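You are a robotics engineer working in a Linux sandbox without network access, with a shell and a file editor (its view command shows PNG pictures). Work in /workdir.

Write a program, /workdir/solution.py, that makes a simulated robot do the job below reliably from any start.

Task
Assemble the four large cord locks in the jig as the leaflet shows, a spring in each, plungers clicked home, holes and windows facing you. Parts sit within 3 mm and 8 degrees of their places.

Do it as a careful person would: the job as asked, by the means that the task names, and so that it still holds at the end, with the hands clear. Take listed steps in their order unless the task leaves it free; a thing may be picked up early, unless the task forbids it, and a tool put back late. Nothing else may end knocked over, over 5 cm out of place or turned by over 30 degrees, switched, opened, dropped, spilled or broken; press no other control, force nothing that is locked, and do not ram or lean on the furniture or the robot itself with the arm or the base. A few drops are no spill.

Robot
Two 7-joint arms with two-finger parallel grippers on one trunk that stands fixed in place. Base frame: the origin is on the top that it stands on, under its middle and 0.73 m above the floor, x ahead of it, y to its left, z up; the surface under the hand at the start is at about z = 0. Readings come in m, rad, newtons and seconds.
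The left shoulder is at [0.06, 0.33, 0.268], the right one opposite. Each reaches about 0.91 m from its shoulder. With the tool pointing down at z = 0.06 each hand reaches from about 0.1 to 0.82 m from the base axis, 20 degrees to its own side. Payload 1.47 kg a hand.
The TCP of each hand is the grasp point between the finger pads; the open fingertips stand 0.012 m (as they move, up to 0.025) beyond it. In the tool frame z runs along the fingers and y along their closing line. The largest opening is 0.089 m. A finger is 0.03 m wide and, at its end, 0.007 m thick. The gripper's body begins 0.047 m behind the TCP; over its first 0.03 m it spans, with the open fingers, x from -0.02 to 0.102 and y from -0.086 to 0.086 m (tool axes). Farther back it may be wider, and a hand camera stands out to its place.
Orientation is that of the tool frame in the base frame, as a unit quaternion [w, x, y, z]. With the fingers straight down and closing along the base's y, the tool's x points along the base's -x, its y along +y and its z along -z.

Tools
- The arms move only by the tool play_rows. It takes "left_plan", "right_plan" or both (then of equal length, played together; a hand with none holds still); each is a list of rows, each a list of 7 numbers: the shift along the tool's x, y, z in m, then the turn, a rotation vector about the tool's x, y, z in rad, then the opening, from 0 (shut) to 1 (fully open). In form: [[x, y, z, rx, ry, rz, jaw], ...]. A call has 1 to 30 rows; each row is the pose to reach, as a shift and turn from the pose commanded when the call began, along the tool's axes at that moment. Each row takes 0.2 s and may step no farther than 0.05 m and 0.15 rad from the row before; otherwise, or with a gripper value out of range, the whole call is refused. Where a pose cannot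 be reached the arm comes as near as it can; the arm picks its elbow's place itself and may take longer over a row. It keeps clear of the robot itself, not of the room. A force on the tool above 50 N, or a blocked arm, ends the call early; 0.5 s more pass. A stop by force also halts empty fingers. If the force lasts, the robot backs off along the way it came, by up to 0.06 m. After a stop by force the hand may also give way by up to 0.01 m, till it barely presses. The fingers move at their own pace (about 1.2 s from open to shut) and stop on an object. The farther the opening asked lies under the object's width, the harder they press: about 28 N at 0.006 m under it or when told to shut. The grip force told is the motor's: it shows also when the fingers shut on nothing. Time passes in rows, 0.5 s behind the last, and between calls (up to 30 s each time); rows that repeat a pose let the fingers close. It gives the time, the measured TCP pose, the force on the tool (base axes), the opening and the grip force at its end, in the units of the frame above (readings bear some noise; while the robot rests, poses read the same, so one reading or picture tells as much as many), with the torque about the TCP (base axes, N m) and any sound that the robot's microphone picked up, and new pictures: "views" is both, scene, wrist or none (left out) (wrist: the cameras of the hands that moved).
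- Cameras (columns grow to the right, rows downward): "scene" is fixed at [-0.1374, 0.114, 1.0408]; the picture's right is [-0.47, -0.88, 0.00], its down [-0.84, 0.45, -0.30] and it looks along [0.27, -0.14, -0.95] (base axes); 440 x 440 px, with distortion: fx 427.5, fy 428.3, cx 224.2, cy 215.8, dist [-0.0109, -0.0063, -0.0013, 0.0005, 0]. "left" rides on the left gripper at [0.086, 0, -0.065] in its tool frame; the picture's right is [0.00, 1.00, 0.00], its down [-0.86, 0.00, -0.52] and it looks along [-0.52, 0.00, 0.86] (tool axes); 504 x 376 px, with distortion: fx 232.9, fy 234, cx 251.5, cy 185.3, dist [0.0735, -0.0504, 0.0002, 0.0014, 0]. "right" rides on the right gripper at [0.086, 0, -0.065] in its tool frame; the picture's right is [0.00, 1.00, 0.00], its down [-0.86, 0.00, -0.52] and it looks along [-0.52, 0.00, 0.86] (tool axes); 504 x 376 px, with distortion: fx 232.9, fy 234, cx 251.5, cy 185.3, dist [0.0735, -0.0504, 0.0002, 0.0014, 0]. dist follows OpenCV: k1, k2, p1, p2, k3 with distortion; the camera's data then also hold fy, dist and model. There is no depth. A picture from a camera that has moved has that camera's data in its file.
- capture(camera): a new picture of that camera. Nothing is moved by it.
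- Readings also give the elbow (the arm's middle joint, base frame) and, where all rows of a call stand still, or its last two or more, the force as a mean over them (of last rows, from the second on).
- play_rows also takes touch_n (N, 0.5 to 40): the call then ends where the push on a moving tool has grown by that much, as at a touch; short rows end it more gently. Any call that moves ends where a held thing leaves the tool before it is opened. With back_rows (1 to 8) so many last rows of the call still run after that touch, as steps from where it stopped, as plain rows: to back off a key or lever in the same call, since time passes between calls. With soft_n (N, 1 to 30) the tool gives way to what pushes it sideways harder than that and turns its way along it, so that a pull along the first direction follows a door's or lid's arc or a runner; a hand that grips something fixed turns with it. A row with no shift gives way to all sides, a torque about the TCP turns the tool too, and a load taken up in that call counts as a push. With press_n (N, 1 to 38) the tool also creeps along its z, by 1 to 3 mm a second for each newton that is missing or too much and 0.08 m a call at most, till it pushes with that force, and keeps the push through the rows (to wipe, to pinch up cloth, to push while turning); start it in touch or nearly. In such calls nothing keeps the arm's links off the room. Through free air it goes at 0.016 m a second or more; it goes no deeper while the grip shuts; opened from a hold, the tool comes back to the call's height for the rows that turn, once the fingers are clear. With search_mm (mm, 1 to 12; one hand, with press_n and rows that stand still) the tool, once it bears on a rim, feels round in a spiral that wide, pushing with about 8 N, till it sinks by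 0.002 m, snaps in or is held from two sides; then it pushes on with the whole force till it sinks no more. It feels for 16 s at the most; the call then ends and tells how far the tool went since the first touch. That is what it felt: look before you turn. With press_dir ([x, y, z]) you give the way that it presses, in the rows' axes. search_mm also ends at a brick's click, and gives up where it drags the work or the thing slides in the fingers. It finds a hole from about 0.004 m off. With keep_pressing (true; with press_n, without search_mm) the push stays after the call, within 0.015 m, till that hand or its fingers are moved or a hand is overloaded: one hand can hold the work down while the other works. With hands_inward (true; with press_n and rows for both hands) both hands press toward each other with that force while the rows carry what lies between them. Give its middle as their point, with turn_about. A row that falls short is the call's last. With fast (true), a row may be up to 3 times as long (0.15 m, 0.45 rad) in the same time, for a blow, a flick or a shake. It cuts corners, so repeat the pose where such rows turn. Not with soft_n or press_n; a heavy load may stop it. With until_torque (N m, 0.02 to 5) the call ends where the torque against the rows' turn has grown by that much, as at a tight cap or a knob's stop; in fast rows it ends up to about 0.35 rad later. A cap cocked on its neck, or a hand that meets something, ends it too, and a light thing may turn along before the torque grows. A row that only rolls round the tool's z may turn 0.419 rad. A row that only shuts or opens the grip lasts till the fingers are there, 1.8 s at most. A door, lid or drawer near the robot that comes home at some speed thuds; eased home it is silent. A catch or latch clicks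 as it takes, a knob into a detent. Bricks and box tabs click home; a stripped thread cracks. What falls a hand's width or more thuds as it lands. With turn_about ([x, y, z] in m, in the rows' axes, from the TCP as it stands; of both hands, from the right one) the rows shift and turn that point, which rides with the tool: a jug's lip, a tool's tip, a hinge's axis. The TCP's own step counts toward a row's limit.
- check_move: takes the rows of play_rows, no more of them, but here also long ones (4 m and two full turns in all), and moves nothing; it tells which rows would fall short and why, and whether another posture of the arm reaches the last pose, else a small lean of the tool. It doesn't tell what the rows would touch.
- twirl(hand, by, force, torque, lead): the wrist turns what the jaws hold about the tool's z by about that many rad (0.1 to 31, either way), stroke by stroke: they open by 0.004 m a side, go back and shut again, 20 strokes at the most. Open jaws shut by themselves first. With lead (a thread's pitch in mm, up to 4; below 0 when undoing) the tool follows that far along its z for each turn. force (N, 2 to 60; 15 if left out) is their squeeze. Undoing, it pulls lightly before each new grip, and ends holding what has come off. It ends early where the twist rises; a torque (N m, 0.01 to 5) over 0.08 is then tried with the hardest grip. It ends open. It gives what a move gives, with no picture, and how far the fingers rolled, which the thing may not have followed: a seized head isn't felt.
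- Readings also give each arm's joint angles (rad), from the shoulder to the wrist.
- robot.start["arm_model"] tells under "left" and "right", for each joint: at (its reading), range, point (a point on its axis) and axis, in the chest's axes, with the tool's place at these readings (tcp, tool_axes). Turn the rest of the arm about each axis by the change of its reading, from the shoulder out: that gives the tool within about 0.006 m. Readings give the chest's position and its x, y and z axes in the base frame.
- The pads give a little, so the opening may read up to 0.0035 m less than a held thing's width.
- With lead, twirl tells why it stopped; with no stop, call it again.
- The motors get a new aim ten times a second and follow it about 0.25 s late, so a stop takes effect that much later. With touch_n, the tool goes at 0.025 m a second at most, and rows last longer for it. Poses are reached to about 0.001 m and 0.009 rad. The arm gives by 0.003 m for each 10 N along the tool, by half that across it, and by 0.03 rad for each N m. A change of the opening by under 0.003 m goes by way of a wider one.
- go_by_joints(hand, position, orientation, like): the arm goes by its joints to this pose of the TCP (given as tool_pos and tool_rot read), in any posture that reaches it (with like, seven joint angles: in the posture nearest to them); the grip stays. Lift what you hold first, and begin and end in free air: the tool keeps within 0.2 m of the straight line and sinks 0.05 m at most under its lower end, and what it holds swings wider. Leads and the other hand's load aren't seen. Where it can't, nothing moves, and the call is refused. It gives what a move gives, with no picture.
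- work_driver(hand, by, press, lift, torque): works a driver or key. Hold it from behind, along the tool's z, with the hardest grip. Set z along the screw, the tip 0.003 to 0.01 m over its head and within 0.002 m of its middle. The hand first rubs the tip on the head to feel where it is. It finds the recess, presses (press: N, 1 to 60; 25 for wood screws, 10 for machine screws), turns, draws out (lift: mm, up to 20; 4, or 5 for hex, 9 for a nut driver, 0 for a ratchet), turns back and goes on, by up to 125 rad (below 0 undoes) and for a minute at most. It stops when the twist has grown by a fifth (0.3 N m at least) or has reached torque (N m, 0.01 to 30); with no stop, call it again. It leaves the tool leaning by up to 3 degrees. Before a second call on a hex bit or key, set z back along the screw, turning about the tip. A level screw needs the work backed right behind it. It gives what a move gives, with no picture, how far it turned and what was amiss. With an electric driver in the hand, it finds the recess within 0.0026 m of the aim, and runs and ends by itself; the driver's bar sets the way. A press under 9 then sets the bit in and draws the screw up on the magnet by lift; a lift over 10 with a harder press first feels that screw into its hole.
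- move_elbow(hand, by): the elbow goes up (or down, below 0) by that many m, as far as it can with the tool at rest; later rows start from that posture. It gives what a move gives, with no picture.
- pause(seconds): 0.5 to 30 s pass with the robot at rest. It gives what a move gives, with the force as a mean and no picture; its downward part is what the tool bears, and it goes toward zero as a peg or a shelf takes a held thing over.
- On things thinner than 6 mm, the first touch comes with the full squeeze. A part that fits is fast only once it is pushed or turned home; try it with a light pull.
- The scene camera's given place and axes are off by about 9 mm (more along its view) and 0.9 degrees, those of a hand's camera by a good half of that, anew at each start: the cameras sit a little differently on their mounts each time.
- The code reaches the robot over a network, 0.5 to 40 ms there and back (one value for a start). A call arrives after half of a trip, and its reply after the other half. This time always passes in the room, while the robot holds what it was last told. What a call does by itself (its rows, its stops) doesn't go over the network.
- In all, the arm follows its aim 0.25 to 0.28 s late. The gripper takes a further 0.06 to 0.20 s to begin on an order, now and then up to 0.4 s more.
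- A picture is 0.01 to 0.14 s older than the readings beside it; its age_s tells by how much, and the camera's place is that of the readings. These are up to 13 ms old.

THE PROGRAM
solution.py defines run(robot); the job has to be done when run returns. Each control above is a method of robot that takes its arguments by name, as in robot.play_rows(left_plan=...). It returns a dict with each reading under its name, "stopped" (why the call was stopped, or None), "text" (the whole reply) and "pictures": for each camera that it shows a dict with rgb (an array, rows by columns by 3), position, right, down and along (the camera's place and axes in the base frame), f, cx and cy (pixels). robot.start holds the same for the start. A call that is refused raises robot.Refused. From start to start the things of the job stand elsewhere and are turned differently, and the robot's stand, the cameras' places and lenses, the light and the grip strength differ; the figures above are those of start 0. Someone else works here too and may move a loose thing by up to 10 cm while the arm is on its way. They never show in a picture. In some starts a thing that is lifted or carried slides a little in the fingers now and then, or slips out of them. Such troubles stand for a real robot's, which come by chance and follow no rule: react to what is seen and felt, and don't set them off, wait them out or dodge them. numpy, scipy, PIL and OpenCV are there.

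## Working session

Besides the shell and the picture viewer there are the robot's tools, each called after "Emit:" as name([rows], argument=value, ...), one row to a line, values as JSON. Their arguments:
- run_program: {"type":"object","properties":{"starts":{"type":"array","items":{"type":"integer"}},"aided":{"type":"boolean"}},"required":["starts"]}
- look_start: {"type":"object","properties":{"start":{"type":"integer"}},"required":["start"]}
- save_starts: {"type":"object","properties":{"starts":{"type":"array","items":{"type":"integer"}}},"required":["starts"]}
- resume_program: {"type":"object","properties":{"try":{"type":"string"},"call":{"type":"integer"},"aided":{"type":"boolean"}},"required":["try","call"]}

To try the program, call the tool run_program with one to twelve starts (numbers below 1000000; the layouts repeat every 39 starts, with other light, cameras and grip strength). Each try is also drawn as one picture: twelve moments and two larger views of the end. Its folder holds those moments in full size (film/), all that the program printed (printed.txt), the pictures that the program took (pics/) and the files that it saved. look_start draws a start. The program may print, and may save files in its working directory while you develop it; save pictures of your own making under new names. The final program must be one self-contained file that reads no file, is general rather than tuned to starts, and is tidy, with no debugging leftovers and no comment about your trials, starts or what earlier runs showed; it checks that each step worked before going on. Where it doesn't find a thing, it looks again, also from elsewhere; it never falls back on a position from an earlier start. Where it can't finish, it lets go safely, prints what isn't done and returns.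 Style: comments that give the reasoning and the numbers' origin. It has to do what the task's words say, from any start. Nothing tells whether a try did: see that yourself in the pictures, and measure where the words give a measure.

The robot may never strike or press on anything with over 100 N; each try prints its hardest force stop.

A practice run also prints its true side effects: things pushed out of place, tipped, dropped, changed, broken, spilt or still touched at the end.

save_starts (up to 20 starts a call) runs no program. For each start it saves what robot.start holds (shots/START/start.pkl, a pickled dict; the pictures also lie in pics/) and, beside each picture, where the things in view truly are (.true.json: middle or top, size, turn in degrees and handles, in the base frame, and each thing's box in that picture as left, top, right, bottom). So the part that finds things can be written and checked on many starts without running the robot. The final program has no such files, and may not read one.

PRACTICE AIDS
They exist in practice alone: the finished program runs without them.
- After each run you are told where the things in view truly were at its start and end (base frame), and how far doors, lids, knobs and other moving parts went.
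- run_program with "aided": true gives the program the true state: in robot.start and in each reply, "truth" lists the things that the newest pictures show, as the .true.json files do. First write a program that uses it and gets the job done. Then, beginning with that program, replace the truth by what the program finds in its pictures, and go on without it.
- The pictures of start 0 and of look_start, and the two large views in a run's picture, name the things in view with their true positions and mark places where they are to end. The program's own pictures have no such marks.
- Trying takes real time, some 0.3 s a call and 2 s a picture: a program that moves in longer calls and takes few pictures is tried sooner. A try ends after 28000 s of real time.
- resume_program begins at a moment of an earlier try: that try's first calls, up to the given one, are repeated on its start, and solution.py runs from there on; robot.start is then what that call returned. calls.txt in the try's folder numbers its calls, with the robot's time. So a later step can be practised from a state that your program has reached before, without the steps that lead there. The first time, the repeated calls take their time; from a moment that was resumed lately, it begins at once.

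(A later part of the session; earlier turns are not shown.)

```bash
cd /workdir && wc -l src/*.py && ls
```

```text
    93 src/a_geometry.py
    75 src/b_shapes.py
   109 src/c_camera.py
    49 src/d_outline.py
   106 src/d_part.py
    65 src/d_vision.py
    61 src/d_zcal.py
   157 src/e_bench.py
   238 src/e_see.py
   104 src/e_study.py
    41 src/e_tell.py
   209 src/f_arm.py
   106 src/g_move.py
   222 src/h_find.py
   191 src/i_handle.py
   226 src/j_job.py
  2052 total
b1.out
b1.py
b2.py
b3.py
b4.py
base.py
bel.pkl
build.py
c1.py
c2.py
c3.py
c4.py
c5.py
cal.pkl
cal0.npy
col.pkl
cr.py
d1.py
d2.py
dev
e1.py
ends.pkl
ev.py
ex.py
f1.py
f2.py
f3.py
f4.py
f5.py
feat.pkl
g1.py
g2.py
g3.py
g4.py
g5.py
g6.py
h1.py
h2.py
holes.pkl
j1.py
j2.py
j3.py
j4.py
j5.py
jigs.pkl
k1.py
k2.py
k3.py
k4.py
k5.py
k6.py
k7.py
kinds.pkl
lay.py
lay2.py
ld.py
m1.py
meas.pkl
mont.py
off.py
old
p1.py
p2.py
p3.py
p4.py
p5.py
p6.py
p7.py
pics
pl.pkl
post.pkl
q1.py
q10.py
q2.py
q3.py
q4.py
q5.py
q6.py
q7.py
q8.py
q9.py
runs
s1.py
s10.py
s11.py
s12.py
s13.py
s14.py
s15.py
s16.py
s17.py
s18.py
s19.py
s2.py
s20.py
s3.py
s4.py
s5.py
s6.py
s7.py
s8.py
s9.py
shots
sight.pkl
solution.py
src
start0
su.py
t1.py
t2.py
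t3.py
t4.py
t5.py
tr.py
v
why.py
```

```bash
cd /workdir && cat src/e_study.py src/e_see.py
```

```text
def resting_axes(kind):
    """The ways in which a part can come to rest, upright first. A shell can also lean on its rim or lie on a hole."""
    if kind is not SHELL:
        return [UP, *heading(np.arange(18) * 10 * DEG)]
    return [UP, -UP] + [np.sin(tilt * DEG) * way + np.cos(tilt * DEG) * UP
                        for tilt in (35, 100) for way in heading(np.arange(12) * 30 * DEG)]


class Look:
    """One picture of a part, with the part's best place in it for each way that it might rest."""

    def __init__(self, scene, seen, weight):
        self.scene, self.seen = scene, seen
        self.weight = weight / (1 + np.exp(-seen.belief))
        self.direction = bearing(seen.centre - scene.view.place)
        ways = [replace(Part.resting(seen.kind, axis, seen.floor), tone=seen.tone) for axis in resting_axes(seen.kind)]
        fits, self.options = zip(*(scene.slide([way], seen.centre, 4 * MM) for way in ways))
        self.fits = np.array(fits) + [scene.mouth_fit(option) for option in self.options]
        self.fits[0] += 0.05  # parts are set out upright


class Study:
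    """Close looks at one part from several sides, and what they say together."""

    OBLIQUE = 40 * DEG  # seen from this far aside, a plunger's window moves most as it turns

    def __init__(self, part):
        self.part, self.looks = part, []
        self.hole_score = self.end_score = 0.0

    @property
    def directions(self):
        return np.array([look.direction for look in self.looks])

    @property
    def sure_of_colour(self):
        return self.part.kind is SPRING or abs(self.part.tone) > 0.15

    def add(self, scene, weight=1.0):
        """Take in another picture. False if it does not show the part about where it should be."""
        seen = scene.identify(self.part.centre)
        if self.looks and seen.kind is not self.part.kind:
            same = scene.best(self.part.kind, self.part.centre, 8 * MM)
            if seen.belief > max(same.belief + sum(look.seen.belief for look in self.looks), 3):
                self.looks = []  # it had been taken for the wrong kind
            else:
                seen = same
        if seen.belief < -3:
            return False
        self.looks.append(Look(scene, seen, weight))
        way = np.argmax(sum(min(look.weight, 1) * look.fits for look in self.looks))
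        sightings = [(look.scene, look.scene.refined(look.options[way])) for look in self.looks]
        # Across the line of sight a picture is about three times as exact as along it.
        weights = [look.weight * (np.eye(3) - 0.9 * np.outer(sight, sight)) for look, sight in zip(self.looks, heading(self.directions))]
        centre = np.linalg.solve(sum(weights), sum(w @ part.centre for w, (_, part) in zip(weights, sightings)))
        clearest = max(self.looks, key=lambda look: look.seen.belief)
        belief = sum(look.seen.belief for look in self.looks)
        self.part = replace(clearest.options[way], centre=centre, belief=CERTAIN if belief >= 3 else belief,
                            tone=sum(look.seen.tone for look in self.looks))
        if seen.kind is not SPRING and self.part.upright:
            self.part.hole, self.hole_score = self.find_hole(sightings)
        if seen.kind is PLUNGER:
            self.tell_ends(sightings)
        return True

    @staticmethod
    def find_hole(sightings):
        yaws = np.arange(180) * DEG
        scores = np.array([scene.hole_fits(part, heading(yaws)) for scene, part in sightings])
        total = (np.maximum(scores, 0) ** 3).sum(0) ** (1 / 3)  # one plain sight of it outweighs several faint ones
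        best = np.argmax(total)
        offsets = wrap(yaws - yaws[best], np.pi)
        crest = np.maximum(total - 0.8 * total[best], 1e-9) * (np.abs(offsets) < 12 * DEG)
        return heading(yaws[best] + crest @ offsets / crest.sum()), total[best]

    def tell_ends(self, sightings):
        """Turn the plunger end for end if its ends say so. On one that stands, the window's height has a say too."""
        self.end_score = sum(scene.end_evidence(part) for scene, part in sightings)
        if self.part.upright:
            _, inverted = self.find_hole([(scene, replace(part, axis=-UP)) for scene, part in sightings])
            self.end_score += 3 * (self.hole_score - inverted) + 0.3
        if self.end_score < 0:
            self.part = replace(self.part, axis=-self.part.axis, hole=None)

    def wanted(self):
        """The directions, modulo 180 degrees, from which another look is needed."""
        part, taken = self.part, self.directions
        if not self.looks:
            return np.arange(12) * 15 * DEG if part.hole is None else bearing(part.hole)[None] + self.OBLIQUE * (part.kind is PLUNGER)
        if part.belief < CERTAIN or not self.sure_of_colour:
            return taken[-1:] + np.pi / 2
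        if part.kind is SHELL and part.upright:
            if self.hole_score > 0.58:  # shading and highlights give up to 0.45
                return np.zeros(0)
            return bearing(part.hole)[None] if self.hole_score > 0.42 else taken[-1:] + 70 * DEG
        if part.kind is PLUNGER and part.lying and abs(self.end_score) < 0.5:
            return bearing(part.axis)[None]
        if part.kind is PLUNGER and part.upright:
            wanted, leeway = bearing(part.hole) + np.array([self.OBLIQUE, -self.OBLIQUE]), 20 * DEG
        else:
            wanted, leeway = taken[:1] + np.pi / 2, 45 * DEG
        return wanted[(np.abs(wrap(wanted[:, None] - taken, np.pi)) > leeway).all(1)]


# ---------------------------------------------------------------- seeing parts

def neighbours(image, scale, step):
    """The image as it is one `step` (m, to the right and down) away; `scale` gives the pixels to a metre."""
    rows, columns = np.indices(scale.shape, np.float32)
    return cv2.remap(image, columns + float(step[0]) * scale, rows + float(step[1]) * scale, cv2.INTER_NEAREST,
                     borderMode=cv2.BORDER_REPLICATE)


def oddness(view, scale):
    """How much each pixel differs from those 3 to 9 mm away, in the direction where it differs least.

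    Plain ground, soft shadows and straight edges all go on unchanged in some direction; small things do not.
    """
    sharp, soft = (cv2.GaussianBlur(view.logs, (0, 0), blur) for blur in (0.6, 0.9))
    leeway = cv2.morphologyEx(soft, cv2.MORPH_GRADIENT, np.ones((3, 3))) / 4  # for pixels right on an edge
    ground, thirds = np.dstack([soft, leeway.mean(-1)]), np.full(3, 1 / 3, np.float32)
    least = np.inf
    for way in heading(np.arange(16) * np.pi / 8):
        others = [neighbours(ground, scale, far * way) for far in (3 * MM, 6 * MM, 9 * MM)]
        differences = (np.abs(sharp - other[..., :3]) @ thirds - other[..., 3] for other in others)
        least = np.minimum(least, sum(np.maximum(difference, 0) for difference in differences) / 3)
    return np.sqrt(cv2.GaussianBlur(least, (0, 0), 0.8))


def tone(body, ground):
    """About 0.35 for beige and -0.35 for black, from the log colours of a part and of the ground round it.

    Beige is warmer and lighter, but a glossy black part takes on some of the warmth of wood under it.
    """
    red, green, blue = np.median(body[body[:, 1] >= np.median(body[:, 1])], axis=0)
    warmth, light = np.percentile([ground[:, 0] - ground[:, 2], ground[:, 1]], 25, axis=1)
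    return red - blue + 0.41 * green - 0.22 * warmth - 0.18 * light - 1.13


class Scene:
    """A hand camera's view, prepared for finding the loose parts that rest at the height `floor`."""

    RANGE = 0.3  # farther off, a spring is under 6 pixels wide

    def __init__(self, view, bench, floor=0.0):
        self.view, self.bench, self.floor = view, bench, floor
        drop = -view.rays(np.dstack(np.indices((view.height, view.width))[::-1]))[..., 2]
        self.scale = (view.focal[0] * np.maximum(drop, 0.05) / (view.place[2] - floor - 7 * MM)).astype(np.float32)
        self.odd = oddness(view, self.scale)
        sharp, soft = (cv2.GaussianBlur(view.logs.mean(-1), (0, 0), blur) for blur in (0.5, 1.5))
        self.grain = cv2.GaussianBlur(np.abs(sharp - soft), (0, 0), 0.8) + 0.002
        corners = np.maximum(cv2.cornerMinEigenVal(sharp, 3), 0) ** 0.25
        self.busy = corners / (cv2.dilate(cv2.GaussianBlur(corners, (0, 0), 1.5), np.ones((21, 21))) + 0.05)
        # `clear` is 0 where the fingers or the top of the jig would hide a loose part.
        clear, slices = np.ones_like(self.odd), np.linspace(-0.5, 0.5, 9)  # slices, as the lens bends long edges
        solids = [view.from_tool(grid(*box.T)) for box in hand_boxes(view.opening)[:FINGER_BOXES]]
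        if floor == 0:
            solids += [bench.from_jig(grid([-0.5, 0.5], pair, [1]) * JIG_SIZE) for pair in zip(slices, slices[1:])]
        for corners in solids:
            if ((corners - view.place) @ view.axes[:, 2] > 0.01).all():
                cv2.fillConvexPoly(clear, cv2.convexHull(view.project(corners).round().astype(np.int32)), 0)
        self.clear = cv2.erode(clear, np.ones((3, 3)), borderValue=0)

    def pixel_size(self, point):
        return np.linalg.norm(point - self.view.place, axis=-1).mean() / self.view.focal[0]

    def ring(self, part, grown):
        return self.view.project(part.silhouette(self.view.place, grown).mean(-2))

    def mean(self, values, pixels, least=1e-3):
        """The mean over the pixels that are not hidden, of which there should be the share `least`."""
        shown = self.view.read(pixels, self.clear)
        return (values * shown).mean(-1) / np.maximum(shown.mean(-1), least)

    def trace(self, outline):
        """As the view's, but what a nest hides below its rim is put outside the picture."""
        pixels, normals = self.view.trace(outline)
        return np.where((outline[..., 0, 2:] < JIG_TOP) & (self.floor == NEST_FLOOR), -1, pixels), normals

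    def support(self, outline, blur=1.4):
        pixels, normals = self.trace(outline)
        return self.mean(self.view.support(pixels, normals, blur), pixels, 0.55 if self.floor == NEST_FLOOR else 0.7)

    def mouth_fit(self, part):
        """How much better than by chance the picture draws a shell's mouth; 0 if that is turned away."""
        facing = part.kind is SHELL and part.axis @ unit(self.view.place - part.centre) > 0.2
        return self.support(part.mouth()) - 0.25 if facing else 0.0

    def fit(self, part):
        """How well the part explains the picture, at each of its centres: 0 is not at all, 1 is very well."""
        edges = self.support(part.silhouette(self.view.place))
        if part.kind is not SPRING:
            return edges

        def level(grown, least):
            pixels = self.ring(part, grown)
            return self.mean(self.view.read(pixels, self.busy), pixels, least)

        # A spring has no clean edge: it is mainly a busy patch on plain ground.
        inside = 0.7 * level(-0.7 * MM, 0.7) + 0.3 * level(-2.3 * MM, 0.7)
        return edges + 2 * (inside - level(0.7 * MM + 2 * self.pixel_size(part.centre), 1e-3))

    def sweep(self, part, through, reach, step):
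        """Where, near the line of sight through a point, the part fits best at its own height: (fit, part)."""
        camera = self.view.place
        sight = unit(through - camera)
        side, span = unit(np.cross(sight, UP) + 1e-9), np.arange(-reach, reach + step / 2, step)
        rays = through - camera + grid(span, span) @ [side, np.cross(sight, side)]
        centres = camera + rays * (part.centre[2] - camera[2]) / np.minimum(rays[:, 2:], -1e-6)
        scores = self.fit(replace(part, centre=centres))
        return scores.max(), replace(part, centre=centres[np.argmax(scores)])

    def slide(self, options, through, reach):
        """The best of these parts by a coarse sweep, then a fine one: (fit, part)."""
        coarse = 2.4 * self.pixel_size(through)  # an edge is about twice that wide
        _, part = max((self.sweep(option, through, reach, coarse) for option in options), key=lambda found: found[0])
        return self.sweep(part, part.centre, 0.7 * coarse, 0.23 * coarse)

    def rate(self, part, fit):
        """Give the part its colour and its belief. The weights are logistic fits to labelled pictures."""
        view = self.view
        inner = np.concatenate([self.ring(part, -share * part.kind.radius) for share in (0.2, 0.4, 0.6)])
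        outer = self.ring(part, 5 * MM)
        inner, outer = (pixels[view.read(pixels, self.clear) > 0.5] for pixels in (inner, outer))
        if min(len(inner) / 3, len(outer)) < 10 or not self.bench.has_floor(part.centre, self.floor, part.kind.radius - 3 * MM):
            return replace(part, belief=-np.inf)
        body, ground = view.read(inner, view.logs), view.read(outer, view.logs)
        red, green, blue = np.median(body, axis=0)
        odd = np.percentile(view.read(inner, self.odd), 25)
        off_hue = abs(red - green - 0.55 * (green - blue))  # grey, beige and wood all lie on this line
        prior = -6 * (self.bench.beyond_area(part.centre) > 0) - 2 * (self.floor == BLOCK_TOP)  # its holes look like springs
        if part.kind is not SPRING:
            edges = 25 * self.support(part.silhouette(view.place), 0.7) + 3 * max(self.mouth_fit(part), 0)
            return replace(part, tone=tone(body, ground), belief=prior + edges + 47 * odd - 12 * off_hue - 17)
        # Steel wire is finely striped, a little bluer than any ground, and makes it about 30 % darker.
        stripes = np.log(np.percentile(view.read(inner, self.grain), 30) / np.percentile(view.read(outer, self.grain), 70))
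        redder = np.clip(red - green - np.percentile(ground[:, 0] - ground[:, 1], 20), -0.08, 0.08)
        shade = 55 * redder + 13 * abs(green - np.median(ground[:, 1]) + 0.3) + 5 * off_hue
        return replace(part, belief=prior + 5.4 * fit + 1.7 * stripes - shade + 27 * odd - 9.7)

    def best(self, kind, point, reach):
        """The likeliest part of this kind near `point`, standing or lying."""
        fit, part = self.slide([Part.resting(kind, UP, self.floor)], point, reach)
        if kind is not SHELL:
            lying = [Part.resting(kind, axis, self.floor) for axis in heading(np.arange(0, 180, 22.5) * DEG)]
            other_fit, other = self.slide(lying, point, min(reach, 7 * MM))
            if other_fit > fit + 0.1:  # one that lies along the line of sight looks much like one that stands
                fit, part = other_fit, other
        return self.rate(part, fit)

    def identify(self, point):
        """The likeliest part of any kind at `point`. The larger goes first, since bits of it look like the smaller."""
        if self.floor == NEST_FLOOR:
            return self.best(SHELL, point, 5 * MM)
        tried = []
        for kind in (SHELL, PLUNGER, SPRING):
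            tried.append(self.best(kind, point, 0.8 * kind.radius + 4 * MM))
            if tried[-1].belief > 4 and self.covers(tried[-1], point, 0):
                break
        return max(tried, key=lambda part: part.belief - 6 * (not self.covers(part, point, 0)) - 2 * (part.kind is SPRING))

    def refined(self, part):
        """The part with its outline fitted to a fraction of a pixel."""
        if part.kind is SPRING:
            return part
        with_bore = self.mouth_fit(part) > 0.1

        def moved(x):
            return replace(part, centre=part.centre + [*x[:2], 0], axis=turn(x[2] * UP) @ part.axis)

        def outline(x):
            return np.concatenate([moved(x).silhouette(self.view.place)] + ([moved(x).mouth()] if with_bore else []))

        shown = self.view.read(self.trace(outline(np.zeros(3)))[0], self.clear) > 0.5
        return moved(fit_outlines(lambda x: [(self.view, *self.view.trace(outline(x)[shown]))],
                                  np.zeros(3), [2 * MM, 2 * MM, 15 * DEG], (2, 1.5, 1.5)))

    def hole_fits(self, part, holes):
        """How well the picture draws the hole or window at the near end of each of these directions."""
        holes = holes * np.sign(holes @ (self.view.place - part.centre) + 1e-9)[:, None]
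        edges, outward = part.hole_edges(holes)
        facing = np.clip(outward @ unit(self.view.place - part.centre) / 0.3, 0, 1)
        pixels, normals = self.view.trace(edges)
        return self.mean(facing * sum(self.view.support(pixels, normals, blur) for blur in (0.7, 1.4)) / 2, pixels, 0.7)

    def end_evidence(self, plunger):
        """Above 0 if the plunger is the way round that it is said to be, as the end in sight tells.

        The cap is smooth, the foot has a socket. The limits lie between the shading's slopes (a mm)
        that pictures of either end show; a black cap that faces up mirrors the lamps.
        """
        sight = unit(self.view.place - plunger.centre)
        facing = plunger.axis @ sight
        if abs(facing) < 0.4:
            return 0.0
        side = unit(np.cross(plunger.axis, sight) + 1e-9)
        disc = grid(*[np.arange(-5, 5.1, 0.5) * MM] * 2)
        disc = disc[np.linalg.norm(disc, axis=1) < 5.3 * MM] @ [side, np.cross(plunger.axis, side)]
        disc += plunger.centre + 9 * MM * np.sign(facing) * plunger.axis
        one, other = (self.view.read(self.view.project(disc + way * side), self.view.logs).mean(-1) for way in (-MM / 4, MM / 4))
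        limit = 0.13 if plunger.colour == "black" and not plunger.lying else 0.065
        return facing * np.log(limit / (2 * np.median(np.abs(one - other)) + 1e-3))

    def within_range(self, points):
        sight = points - self.view.place
        return ((np.linalg.norm(sight, axis=-1) < self.RANGE) & (unit(sight)[..., 2] < -0.3)
                & ~self.bench.hides(self.view.place, points))

    def shows(self, part, share=0.85):
        """Would this part be in sight, with so much of its outline?"""
        return self.within_range(part.centre) and self.view.read(self.ring(part, 0), self.clear).mean() > share

    def covers(self, part, point, margin=4 * MM):
        """Does this point fall on the part in the picture?"""
        sight = unit(point - self.view.place)
        return (np.linalg.norm(np.cross(part.balls()[:, :3] - point, sight), axis=1) < part.kind.radius + margin).any()

    def candidates(self):
        """Points over the floor, at a part's height, where something stands out; the plainest first."""
        view, near = self.view, np.clip(np.log2(self.scale / 900) / 1.5, 0, 1)
        odd = sum(share * cv2.GaussianBlur(self.odd * self.clear, (0, 0), blur) for share, blur in ((1 - near, 2), (near, 6)))
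        ridge = np.max([neighbours(odd, self.scale, 12 * MM * way) + neighbours(odd, self.scale, -12 * MM * way)
                        for way in heading(np.arange(12) * np.pi / 12)], axis=0) / 2
        rays = view.rays(peaks((odd - ridge) * self.clear, 11, 0.05)[:, ::-1])
        points = view.place + rays * (self.floor + 7 * MM - view.place[2]) / np.minimum(rays[:, 2:], -1e-6)
        return points[self.within_range(points) & self.bench.has_floor(points, self.floor)]

    def parts(self):
        """All that may be a part."""
        found = []
        for point in self.candidates()[:30]:
            if not any(part.belief > 0 and self.covers(part, point) for part in found):
                found.append(self.identify(point))
        found.sort(key=lambda part: -part.kind.radius * 1e4 * (part.belief > 0.5) - part.belief)
        kept = []
        for part in found:
            if part.belief > -4 and not any(self.covers(other, part.centre) for other in kept):
                kept.append(part)
        # One that is half hidden is worth a closer look, but no more than that.
        return [part if self.shows(part) else replace(part, belief=min(part.belief, 0)) for part in kept if self.shows(part, 0.55)]
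```

```bash
cd /workdir && cat src/d_part.py src/c_camera.py src/b_shapes.py && cat k7.py k6.py k5.py
```

```text
# ---------------------------------------------------------------- the parts' shapes

CERTAIN = 50.0  # the belief in a part that has been seen from close by, or handled


@dataclass(eq=False)
class Part:
    kind: Kind
    centre: np.ndarray
    axis: np.ndarray = field(default_factory=UP.copy)  # from its foot to its top
    hole: np.ndarray | None = None                      # along the cord hole or window, either way
    belief: float = 0.0                                 # log-odds that it is really there
    floor: float = 0.0                                  # the height of what it rests on
    tone: float = 0.0                                   # above 0 for beige, below for black

    @classmethod
    def resting(cls, kind, axis=UP, floor=0.0):
        """A part of this kind at the height at which it rests with its axis this way."""
        along, across = abs(axis[2]), np.hypot(*axis[:2])
        height = along * kind.height / 2 + across * (SHELL_FLAT if kind is SHELL else kind.radius)
        if kind is SHELL and along < kind.height / 2 / kind.radius:
            height = kind.radius
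        return cls(kind, (floor + height) * UP, axis, floor=floor)

    def __str__(self):
        return f"{self.colour} {self.kind.name}"

    @property
    def colour(self):
        return "steel" if self.kind is SPRING else "beige" if self.tone > 0 else "black"

    @property
    def ground(self):
        """The height of the surface round it."""
        return JIG_TOP if self.floor == NEST_FLOOR else self.floor

    @property
    def tilt(self):
        return angle_between(self.axis, UP)

    @property
    def upright(self):
        return self.tilt < 15 * DEG

    @property
    def lying(self):
        return abs(self.axis[2]) < 0.5

    def overlaps(self, other):
        return level_distance(self.centre, other.centre) < max(self.kind.radius, other.kind.radius, 7 * MM) + 3 * MM

    def agrees_with(self, other):
        return (str(self) == str(other) and level_distance(self.centre, other.centre) < 4 * MM
                and angle_between(self.axis, other.axis * (np.sign(self.axis @ other.axis) if self.kind is SPRING else 1)) < 35 * DEG)

    def moved(self, place, axes):
        """This part, given in a frame with that origin and those axes, in the outer frame."""
        return replace(self, centre=place + axes @ self.centre, axis=axes @ self.axis,
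                       hole=None if self.hole is None else axes @ self.hole)

    def spot(self, height):
        """The point of its axis that lies this far above its foot."""
        return self.centre + (height - self.kind.height / 2) * self.axis

    def balls(self):
        radius, height = self.kind.radius, self.kind.height
        heights = [height / 2] if self.kind is SHELL else np.linspace(radius / 2, height - radius / 2, 4)
        return np.array([[*self.spot(h), radius] for h in heights])

    def silhouette(self, camera, grown=0.0):
        """Its outline as seen from `camera`. The centre may be an array of many."""
        sight = unit(camera - self.centre)
        side = unit(np.cross(self.axis, sight) + 1e-9)
        radius, half = self.kind.radius - 0.15 * MM + grown, self.kind.height / 2
        if self.kind is SHELL:  # a ball with two flats
            sine = radius / np.linalg.norm(camera - self.centre, axis=-1, keepdims=True)
            rim = arc(sine * sight, side, np.cross(sight, side), 32)
            rise = unit(rim) @ self.axis[:, None]
            kept = np.clip(rise, -half / radius, half / radius)
            ball = kept * self.axis + np.sqrt(1 - kept ** 2) * unit(unit(rim) - rise * self.axis)
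            return self.centre[..., None, None, :] + radius * ball
        foot, top = self.spot(-grown), self.spot(2 * half + grown - (self.kind is PLUNGER) * MM)  # its cap is domed
        side, near = radius * side, radius * np.cross(side, self.axis) * np.sign(sight @ self.axis[:, None] + 1e-9)
        return np.concatenate([arc(top, side, -near, 8, np.pi), arc(foot, side, near, 8, np.pi),
                               line(foot + side, top + side, 6), line(foot - side, top - side, 6)], -3)

    def mouth(self):
        """The inner edge of the chamfer round a shell's bore."""
        side = 7.2 * MM * unit(np.cross(self.axis, [1, 2, 3]))
        return arc(self.spot(20.7 * MM), side, np.cross(self.axis, side), 20)

    def hole_edges(self, holes):
        """The edge of the cord hole or window at the end of each of these directions, and its outward normals."""
        sideways, up, _ = heading(np.linspace(0, 2 * np.pi, 25)).T
        if self.kind is SHELL:  # round, 3.2 mm above the ball's centre
            sideways, up = 4.2 * sideways, 3.2 + 4.2 * up
            out = np.sqrt(13.9 ** 2 - sideways ** 2 - up ** 2)
        else:  # square above and rounded below, in a flat
            sideways, up = np.clip(5 * sideways, -4, 4), np.clip(5 * up - 2, -6.8, 1.8)
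            out = np.minimum(5.8, np.sqrt(6.8 ** 2 - sideways ** 2))
        frames = np.stack([holes, np.cross(self.axis, holes), np.broadcast_to(self.axis, holes.shape)], -2)
        edges = strokes(np.c_[out, sideways, up] @ frames) * MM
        normals = edges.mean(-2) if self.kind is SHELL else edges.mean(-2) - (edges.mean(-2) @ self.axis)[..., None] * self.axis
        return self.centre + edges, unit(normals)


# ---------------------------------------------------------------- pictures

# The hand camera's nominal mount in the tool frame (robot description).
MOUNT_PLACE = np.array([0.086, 0.0, -0.065])
MOUNT_AXES = turn([0, -np.arctan2(0.5167, 0.8562), 0]) @ turn([0, 0, np.pi / 2])


def edge_field(image, blur, floor):
    """Edges as vectors. The angle is twice the normal's, so that dark-to-light and light-to-dark are
    alike; the length peaks near 1 on any edge whose slope a pixel is well above `floor`."""
    smooth = cv2.GaussianBlur(image, (0, 0), blur).reshape(*image.shape[:2], -1)
    down, right = np.gradient(smooth, axis=(0, 1))
    field = np.stack([(right ** 2 - down ** 2).mean(-1), (2 * right * down).mean(-1)], -1)
    slope = np.sqrt(np.hypot(field[..., 0], field[..., 1])) + 1e-9
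    crest = cv2.dilate(slope, np.ones((2 * int(blur + 1) + 1,) * 2))
    return field / (slope * np.hypot(crest, floor))[..., None]


class View:
    """A picture together with its camera's pose.

    `mount` is the camera's mounting error: a shift and a rotation vector in its own axes.
    """

    def __init__(self, picture, mount=None, opening=0.0):
        self.rgb = np.asarray(picture["rgb"], np.float32)
        self.logs = np.log(self.rgb + 10)  # contrast in shade counts like contrast in light; 10 tames the grain
        self.height, self.width = self.rgb.shape[:2]
        self.focal = np.array([picture["f"], picture.get("fy", picture["f"])])
        self.centre = np.array([picture["cx"], picture["cy"]])
        self.distortion = np.array(picture.get("dist", np.zeros(5)), float)
        self.told_place = np.array(picture["position"], float)
        self.told_axes = Rotation.from_matrix(
            np.column_stack([picture["right"], picture["down"], picture["along"]])).as_matrix()
        # For a hand camera: the tool's pose at the picture, and the fingers' opening.
        self.tool_axes = self.told_axes @ MOUNT_AXES.T
        self.tool_place = self.told_place - self.tool_axes @ MOUNT_PLACE
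        self.opening = opening
        self.fields = {}
        self.set_mount(np.zeros(6) if mount is None else mount)

    def set_mount(self, mount):
        self.place = self.told_place + self.told_axes @ mount[:3]
        self.axes = self.told_axes @ turn(mount[3:6])

    def from_tool(self, points):
        return self.tool_place + points @ self.tool_axes.T

    def to_tool(self, points):
        return (points - self.tool_place) @ self.tool_axes

    def project(self, points):
        """Pixels of points in the base frame; what is far out of view lands far outside."""
        local = (points - self.place) @ self.axes
        xy = local[..., :2] / np.maximum(local[..., 2:], 1e-4)
        x, y = xy[..., 0], xy[..., 1]
        r2 = np.minimum(x * x + y * y, 2.0)  # the lens polynomial folds back beyond the corners
        k1, k2, p1, p2, k3 = self.distortion
        gain = 1 + r2 * (k1 + r2 * (k2 + r2 * k3))
        bent = np.stack([x * gain + 2 * p1 * x * y + p2 * (r2 + 2 * x * x),
                         y * gain + 2 * p2 * x * y + p1 * (r2 + 2 * y * y)], -1)
        return np.clip(bent * self.focal + self.centre, -1e4, 1e4)

    def rays(self, pixels):
        """Directions in which these pixels look, to within a few pixels: the lens is taken as ideal."""
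        flat = (pixels - self.centre) / self.focal
        return np.concatenate([flat, np.ones_like(flat[..., :1])], -1) @ self.axes.T

    def in_frame(self, pixels, margin=1):
        return ((pixels >= margin) & (pixels <= [self.width - 1 - margin, self.height - 1 - margin])).all(-1)

    def read(self, pixels, image=None):
        """Interpolated values of the picture (or of an image made from it) at these pixels."""
        image = self.rgb if image is None else image
        flat = pixels.reshape(-1, 2).astype(np.float32)
        padded = np.resize(flat, (-(-len(flat) // 1024), 1024, 2))  # remap limits a side's length
        values = cv2.remap(image, padded, None, cv2.INTER_LINEAR, borderMode=cv2.BORDER_REPLICATE)
        return values.reshape(-1, *image.shape[2:])[:len(flat)].reshape(pixels.shape[:-1] + image.shape[2:])

    def colours(self, points):
        return self.read(self.project(points))

    def trace(self, outline):
        """Pixels and unit normals of an outline, given as pairs of close points (..., 2, 3)."""
        pixels = self.project(outline)
        along = pixels[..., 1, :] - pixels[..., 0, :] + 1e-9
        return pixels.mean(-2), unit(along[..., ::-1] * [1, -1])

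    def support(self, pixels, normals, blur):
        """How well the picture's edges agree with these: 1 on such an edge, -1 across one, else 0."""
        if blur not in self.fields:  # at double size, or interpolation would favour whole pixels
            large = cv2.resize(self.logs, None, fx=2, fy=2, interpolation=cv2.INTER_CUBIC)
            self.fields[blur] = edge_field(large, 2 * blur, 0.008 / blur)
        field, (x, y) = self.read(2 * pixels + 0.5, self.fields[blur]), np.moveaxis(normals, -1, 0)
        return (field[..., 0] * (x * x - y * y) + field[..., 1] * 2 * x * y) * self.in_frame(pixels, 2)


def would_see(poses, opening, point):
    """From which of these poses is the point well inside the hand camera's picture, past the fingers?"""
    local = ((point - poses[:, :3])[:, None] @ tool_axes(poses))[:, 0]
    ray = (local - MOUNT_PLACE) @ MOUNT_AXES
    framed = (np.abs(ray[:, :2]) < ray[:, 2:] * [0.9, 0.65]).all(1)  # the edges are at 1.08 and 0.8
    return framed & ~crosses_boxes(MOUNT_PLACE, local, hand_boxes(opening)[:FINGER_BOXES])


def camera_places(poses):
    return poses[:, :3] + tool_axes(poses) @ MOUNT_PLACE


# ---------------------------------------------------------------- sizes

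@dataclass(frozen=True)
class Kind:
    name: str
    radius: float
    height: float
    grip_height: float  # of the spot that is gripped, above the foot
    grip_depth: float   # how far that spot lies inside the fingertips
    squeeze_to: float   # the opening asked: 4 mm under the width presses with about 15 N


# Sizes were measured in pictures of the parts. Springs and plungers are held by their top ends,
# because the fingers cannot follow them into the shell.
SHELL = Kind("shell", 14 * MM, 22 * MM, 11 * MM, 4 * MM, 23 * MM)
SPRING = Kind("spring", 3.5 * MM, 14 * MM, 11 * MM, 3.5 * MM, 4 * MM)
PLUNGER = Kind("plunger", 7 * MM, 19 * MM, 16.5 * MM, 4 * MM, 10 * MM)
SHELL_FLAT = 8.7 * MM  # radius of the flats at a shell's foot and top

# The jig's frame: x from its labelled front to its back, y to the left, z up from the bench.
JIG_SIZE = np.array([56, 216, 24]) * MM
TAB_SIZE = np.array([24, 22, 9]) * MM  # at each end, with the head of its bolt
NEST_PITCH = 50 * MM
NEST_RADIUS = 15 * MM
LOCK_COLOURS = ("black", "beige", "black", "beige")  # left to right, as leaflet and labels say
FOOT_IN_JIG = {SHELL: 15 * MM, SPRING: 17 * MM, PLUNGER: 27 * MM}  # heights in a finished lock, in the leaflet's order
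NEST_FLOOR, JIG_TOP = FOOT_IN_JIG[SHELL], JIG_SIZE[2]
SHELL_TOP = NEST_FLOOR + SHELL.height

# The yellow spring block lies behind the jig and parallel to it.
BLOCK_SIZE = np.array([30, 136, 12]) * MM
BLOCK_BEHIND_JIG, BLOCK_TOP = 95 * MM, BLOCK_SIZE[2]

# The robot: each arm stands under its shoulder, the camera pole at the origin.
ARM_BASES = {"left": np.array([0.06, 0.33, 0.0]), "right": np.array([0.06, -0.33, 0.0])}
ARM_FOOT_RADIUS = 0.063
POLE_FOOT_RADIUS = 0.05
LINK_RADIUS = 0.055
MAX_OPENING = 0.0888
FINGER_BOXES = 6  # the first so many of hand_boxes()


def fingertip(opening):
    """How far the fingertips stand beyond the TCP: they swing on 55 mm links, 12 to 25 mm out."""
    return 0.012 + 0.055 * (np.sqrt(1 - (opening / 0.11 - 0.1625) ** 2) - 0.7643)


def hand_boxes(opening):
    """The hand as (low, high) boxes in the tool frame, from the robot's description and pictures."""
    face, tip, linkage = opening / 2, fingertip(opening), 0.055 + 0.35 * opening
    finger = np.array([[[-0.016, face, tip - 0.014], [0.016, face + 0.0075, tip]],
                       [[-0.016, face, tip - 0.040], [0.016, face + 0.014, tip - 0.013]],
                       [[-0.017, face, -0.050], [0.017, face + 0.025, tip - 0.038]]])
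    other_finger = np.sort(finger * [1, -1, 1], axis=1)
    body = np.array([[[-0.012, -linkage, -0.090], [0.012, linkage, -0.047]],
                     [[-0.035, -0.055, -0.155], [0.035, 0.055, -0.055]],
                     [[-0.045, -0.045, -0.300], [0.045, 0.045, -0.155]],   # wrist
                     [[-0.056, -0.020, -0.125], [0.075, 0.020, -0.078]],   # plug and camera bracket
                     [[0.075, -0.016, -0.097], [0.110, 0.016, -0.061]]])   # camera
    return np.concatenate([finger, other_finger, body])


def hand_corners(poses, opening):
    boxes = hand_boxes(opening)
    corners = np.concatenate([grid(*box.T) for box in boxes])
    return poses[..., None, :3] + corners @ np.swapaxes(tool_axes(poses), -1, -2)


def raised(poses, opening, height):
    """These poses drawn back along the tool (or up, if it lies flat) until nothing of the hand is below `height`."""
    lacking = np.maximum(height - hand_corners(poses, opening)[..., 2].min(-1), 0)
    along = np.where(np.abs(poses[..., 4:]) < 45 * DEG, tool_axes(poses)[..., 2], -UP)
    return shifted(poses, along * (lacking / along[..., 2])[..., None])
from ld import *
D=pickle.load(open('pl.pkl','rb'))
class S(Scene):
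    def __init__(s,d):
        s.view=View(d['pic'],d['mount'],d['opening']); s.floor=0.0; s.clear=np.ones((110,110),'f4'); s.bench=None
def prep(d):
    sc=S(d); v=sc.view; sight=unit((d['c']-v.place)*[1,1,0]); d['dir']=bearing(sight); d['rel']=wrap(d['yaw']-d['dir'],np.pi)/DEG; d['dist']=np.linalg.norm(d['c']-v.place)*1000
    d['frame']=np.array([sight,np.cross(UP,sight)]); return sc
def crest(yaws,total):
    best=np.argmax(total); off=wrap(yaws-yaws[best],np.pi); c=np.maximum(total-0.8*total[best],1e-9)*(np.abs(off)<12*DEG); return yaws[best]+c@off/c.sum()
YAWS=np.arange(180)*DEG
if __name__=='__main__':
    R=[]
    for d in D:
        sc=prep(d); s=sc.hole_fits(Part(PLUNGER,d['ref']),heading(YAWS)); err=wrap(crest(YAWS,np.maximum(s,0))-d['yaw'],np.pi)/DEG
        R.append([d['rel'],d['dist'],d['hover'],d['tone']>0,err,s.max(),*(d['frame']@(d['seen']-d['c'])*1000),*(d['frame']@(d['opt']-d['c'])*1000),*(d['frame']@(d['ref']-d['c'])*1000),d['way']!=0,not d['seen_up']])
    R=np.array(R)
    for k,n in enumerate(['seen along','seen across','opt along','opt across','ref along','ref across']):
        x=R[:,6+k]; print(n,np.percentile(x,[1,5,25,50,75,95,99]).round(1))
    print('not upright',R[:,12].mean(),R[:,13].mean())
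    for hov in (0,1):
      for be in (0,1):
        for lo,hi in ((0,15),(15,33),(33,50),(50,70)):
            m=(np.abs(R[:,0])>=lo)&(np.abs(R[:,0])<hi)&(R[:,2]==hov)&(R[:,3]==be)
            if m.sum()>3: e=R[m,4]*np.sign(R[m,0]); print('hover'*hov,'beige' if be else 'black',lo,hi,m.sum(),'median',np.median(e).round(1),'abs pct',np.percentile(np.abs(e),[50,75,90,97]).round(1),'score',np.median(R[m,5]).round(2))
from ld import *
def one(run):
    out=[]; rng=np.random.default_rng(1)
    for r,i,e in ents(run):
        t=e['tag']
        if not(e['part'] and e['part']['kind']=='plunger' and not e['held'] and (t.endswith(('go_close','hover')) and 'fetch' in t or r>'026')): continue
        tr=true_part(e,'plunger',e['part']['centre'],0.006)
        if not tr or tr['tilt']>3 or tr['centre'][2]>0.012: continue
        v=vw(e); sc=Scene(v,Bench(*e['jig'])); c=at_height(np.array(tr['centre']),0.0095)
        if not sc.shows(Part(PLUNGER,c)): continue
        seen=sc.best(PLUNGER,c+np.r_[rng.normal(0,1.5e-3,2),0],9.6*MM); look=Look(sc,seen,1.0); ref=sc.refined(look.options[0])
        p=v.project(c).round().astype(int); x0,y0=np.clip(p-55,0,[v.width-110,v.height-110]); pic={k:x for k,x in e['pic'].items() if k!='truth'}
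        pic['rgb']=np.array(pic['rgb'])[y0:y0+110,x0:x0+110].copy(); pic['cx']-=x0; pic['cy']-=y0
        out.append(dict(run=r,i=i,id=(r,tuple(tr['centre']),tr['yaw']),hover=t.endswith('hover'),pic=pic,mount=e['mount'],opening=e['opening'],jig=e['jig'],c=c,yaw=(tr['yaw']+90)*DEG,
            seen=seen.centre,seen_up=seen.upright,belief=seen.belief,tone=seen.tone,opt=look.options[0].centre,ref=ref.centre,way=int(np.argmax(look.fits))))
    return out
if __name__=='__main__':
    import multiprocessing as mp
    cv2.setNumThreads(1)
    runs=[f.split('/')[-2] for f in sorted(glob.glob('runs/0[12]*/')) if f.split('/')[-2]>'017' and '018_start48' not in f and glob.glob(f+'log*.pkl')]
    with mp.Pool(2) as p: D=[x for o in p.map(one,runs,chunksize=1) for x in o]
    pickle.dump(D,open('pl.pkl','wb')); print(len(D),len({d['id'] for d in D}))
# replay plunger studies: errors of the yaw estimate
from ld import *
def groups(pat):
    G=[];cur=None
    for r,i,e in ents(pat):
        t=e['tag']
        if e['part'] and e['part']['kind']=='plunger' and (t.endswith('go_close') or t.endswith('hover')) and 'fetch' in t:
            tr=true_part(e,'plunger',e['part']['centre'])
            if not tr or tr['tilt']>10: continue
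            key=(r,tuple(tr['centre']),tr['yaw'])
            if key!=cur: G.append([]); cur=key
            G[-1].append((r,i,e,tr))
    return G
def study_of(g):
    st=Study(mk(g[0][2]['part']))
    for r,i,e,tr in g:
        b=Bench(*e['jig']); sc=Scene(vw(e),b)
        if e['tag'].endswith('hover'):
            if sc.shows(st.part): st.add(sc,4.0)
        else: st.add(sc)
    return st
def overlay(sc,part,size=260):
    v=sc.view; half=0.014; im=crop(v,part.centre,half,size,flip=False); p=v.project(part.centre); h=half*v.focal[0]/np.linalg.norm(part.centre-v.place)
    def draw(pts,col):
        for q in (v.project(pts)-p+h)/(2*h)*(size-1): cv2.circle(im,tuple(q.round().astype(int)),1,col,-1)
    draw(part.silhouette(v.place).mean(-2),(0,255,0))
    if part.hole is not None:
        hole=part.hole*np.sign(part.hole@(v.place-part.centre)); draw(part.hole_edges(hole[None])[0][0].mean(-2),(0,0,255))
    return np.ascontiguousarray(im[::-1,::-1])
if __name__=='__main__':
    g=[g for g in groups('024_start70') if g[0][1]==111][0]; st=study_of(g); rows=[[],[],[]]
    for (r,i,e,tr),look in zip(g,st.looks):
        p=look.scene.refined(look.options[0]); true=heading((tr['yaw']+90)*DEG)
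        rows[0].append(crop(look.scene.view,p.centre,0.014,260)); rows[1].append(overlay(look.scene,replace(p,hole=st.part.hole))); rows[2].append(overlay(look.scene,replace(p,hole=true)))
    cv2.imwrite('v/a.png',np.vstack([np.hstack(r) for r in rows]))
```

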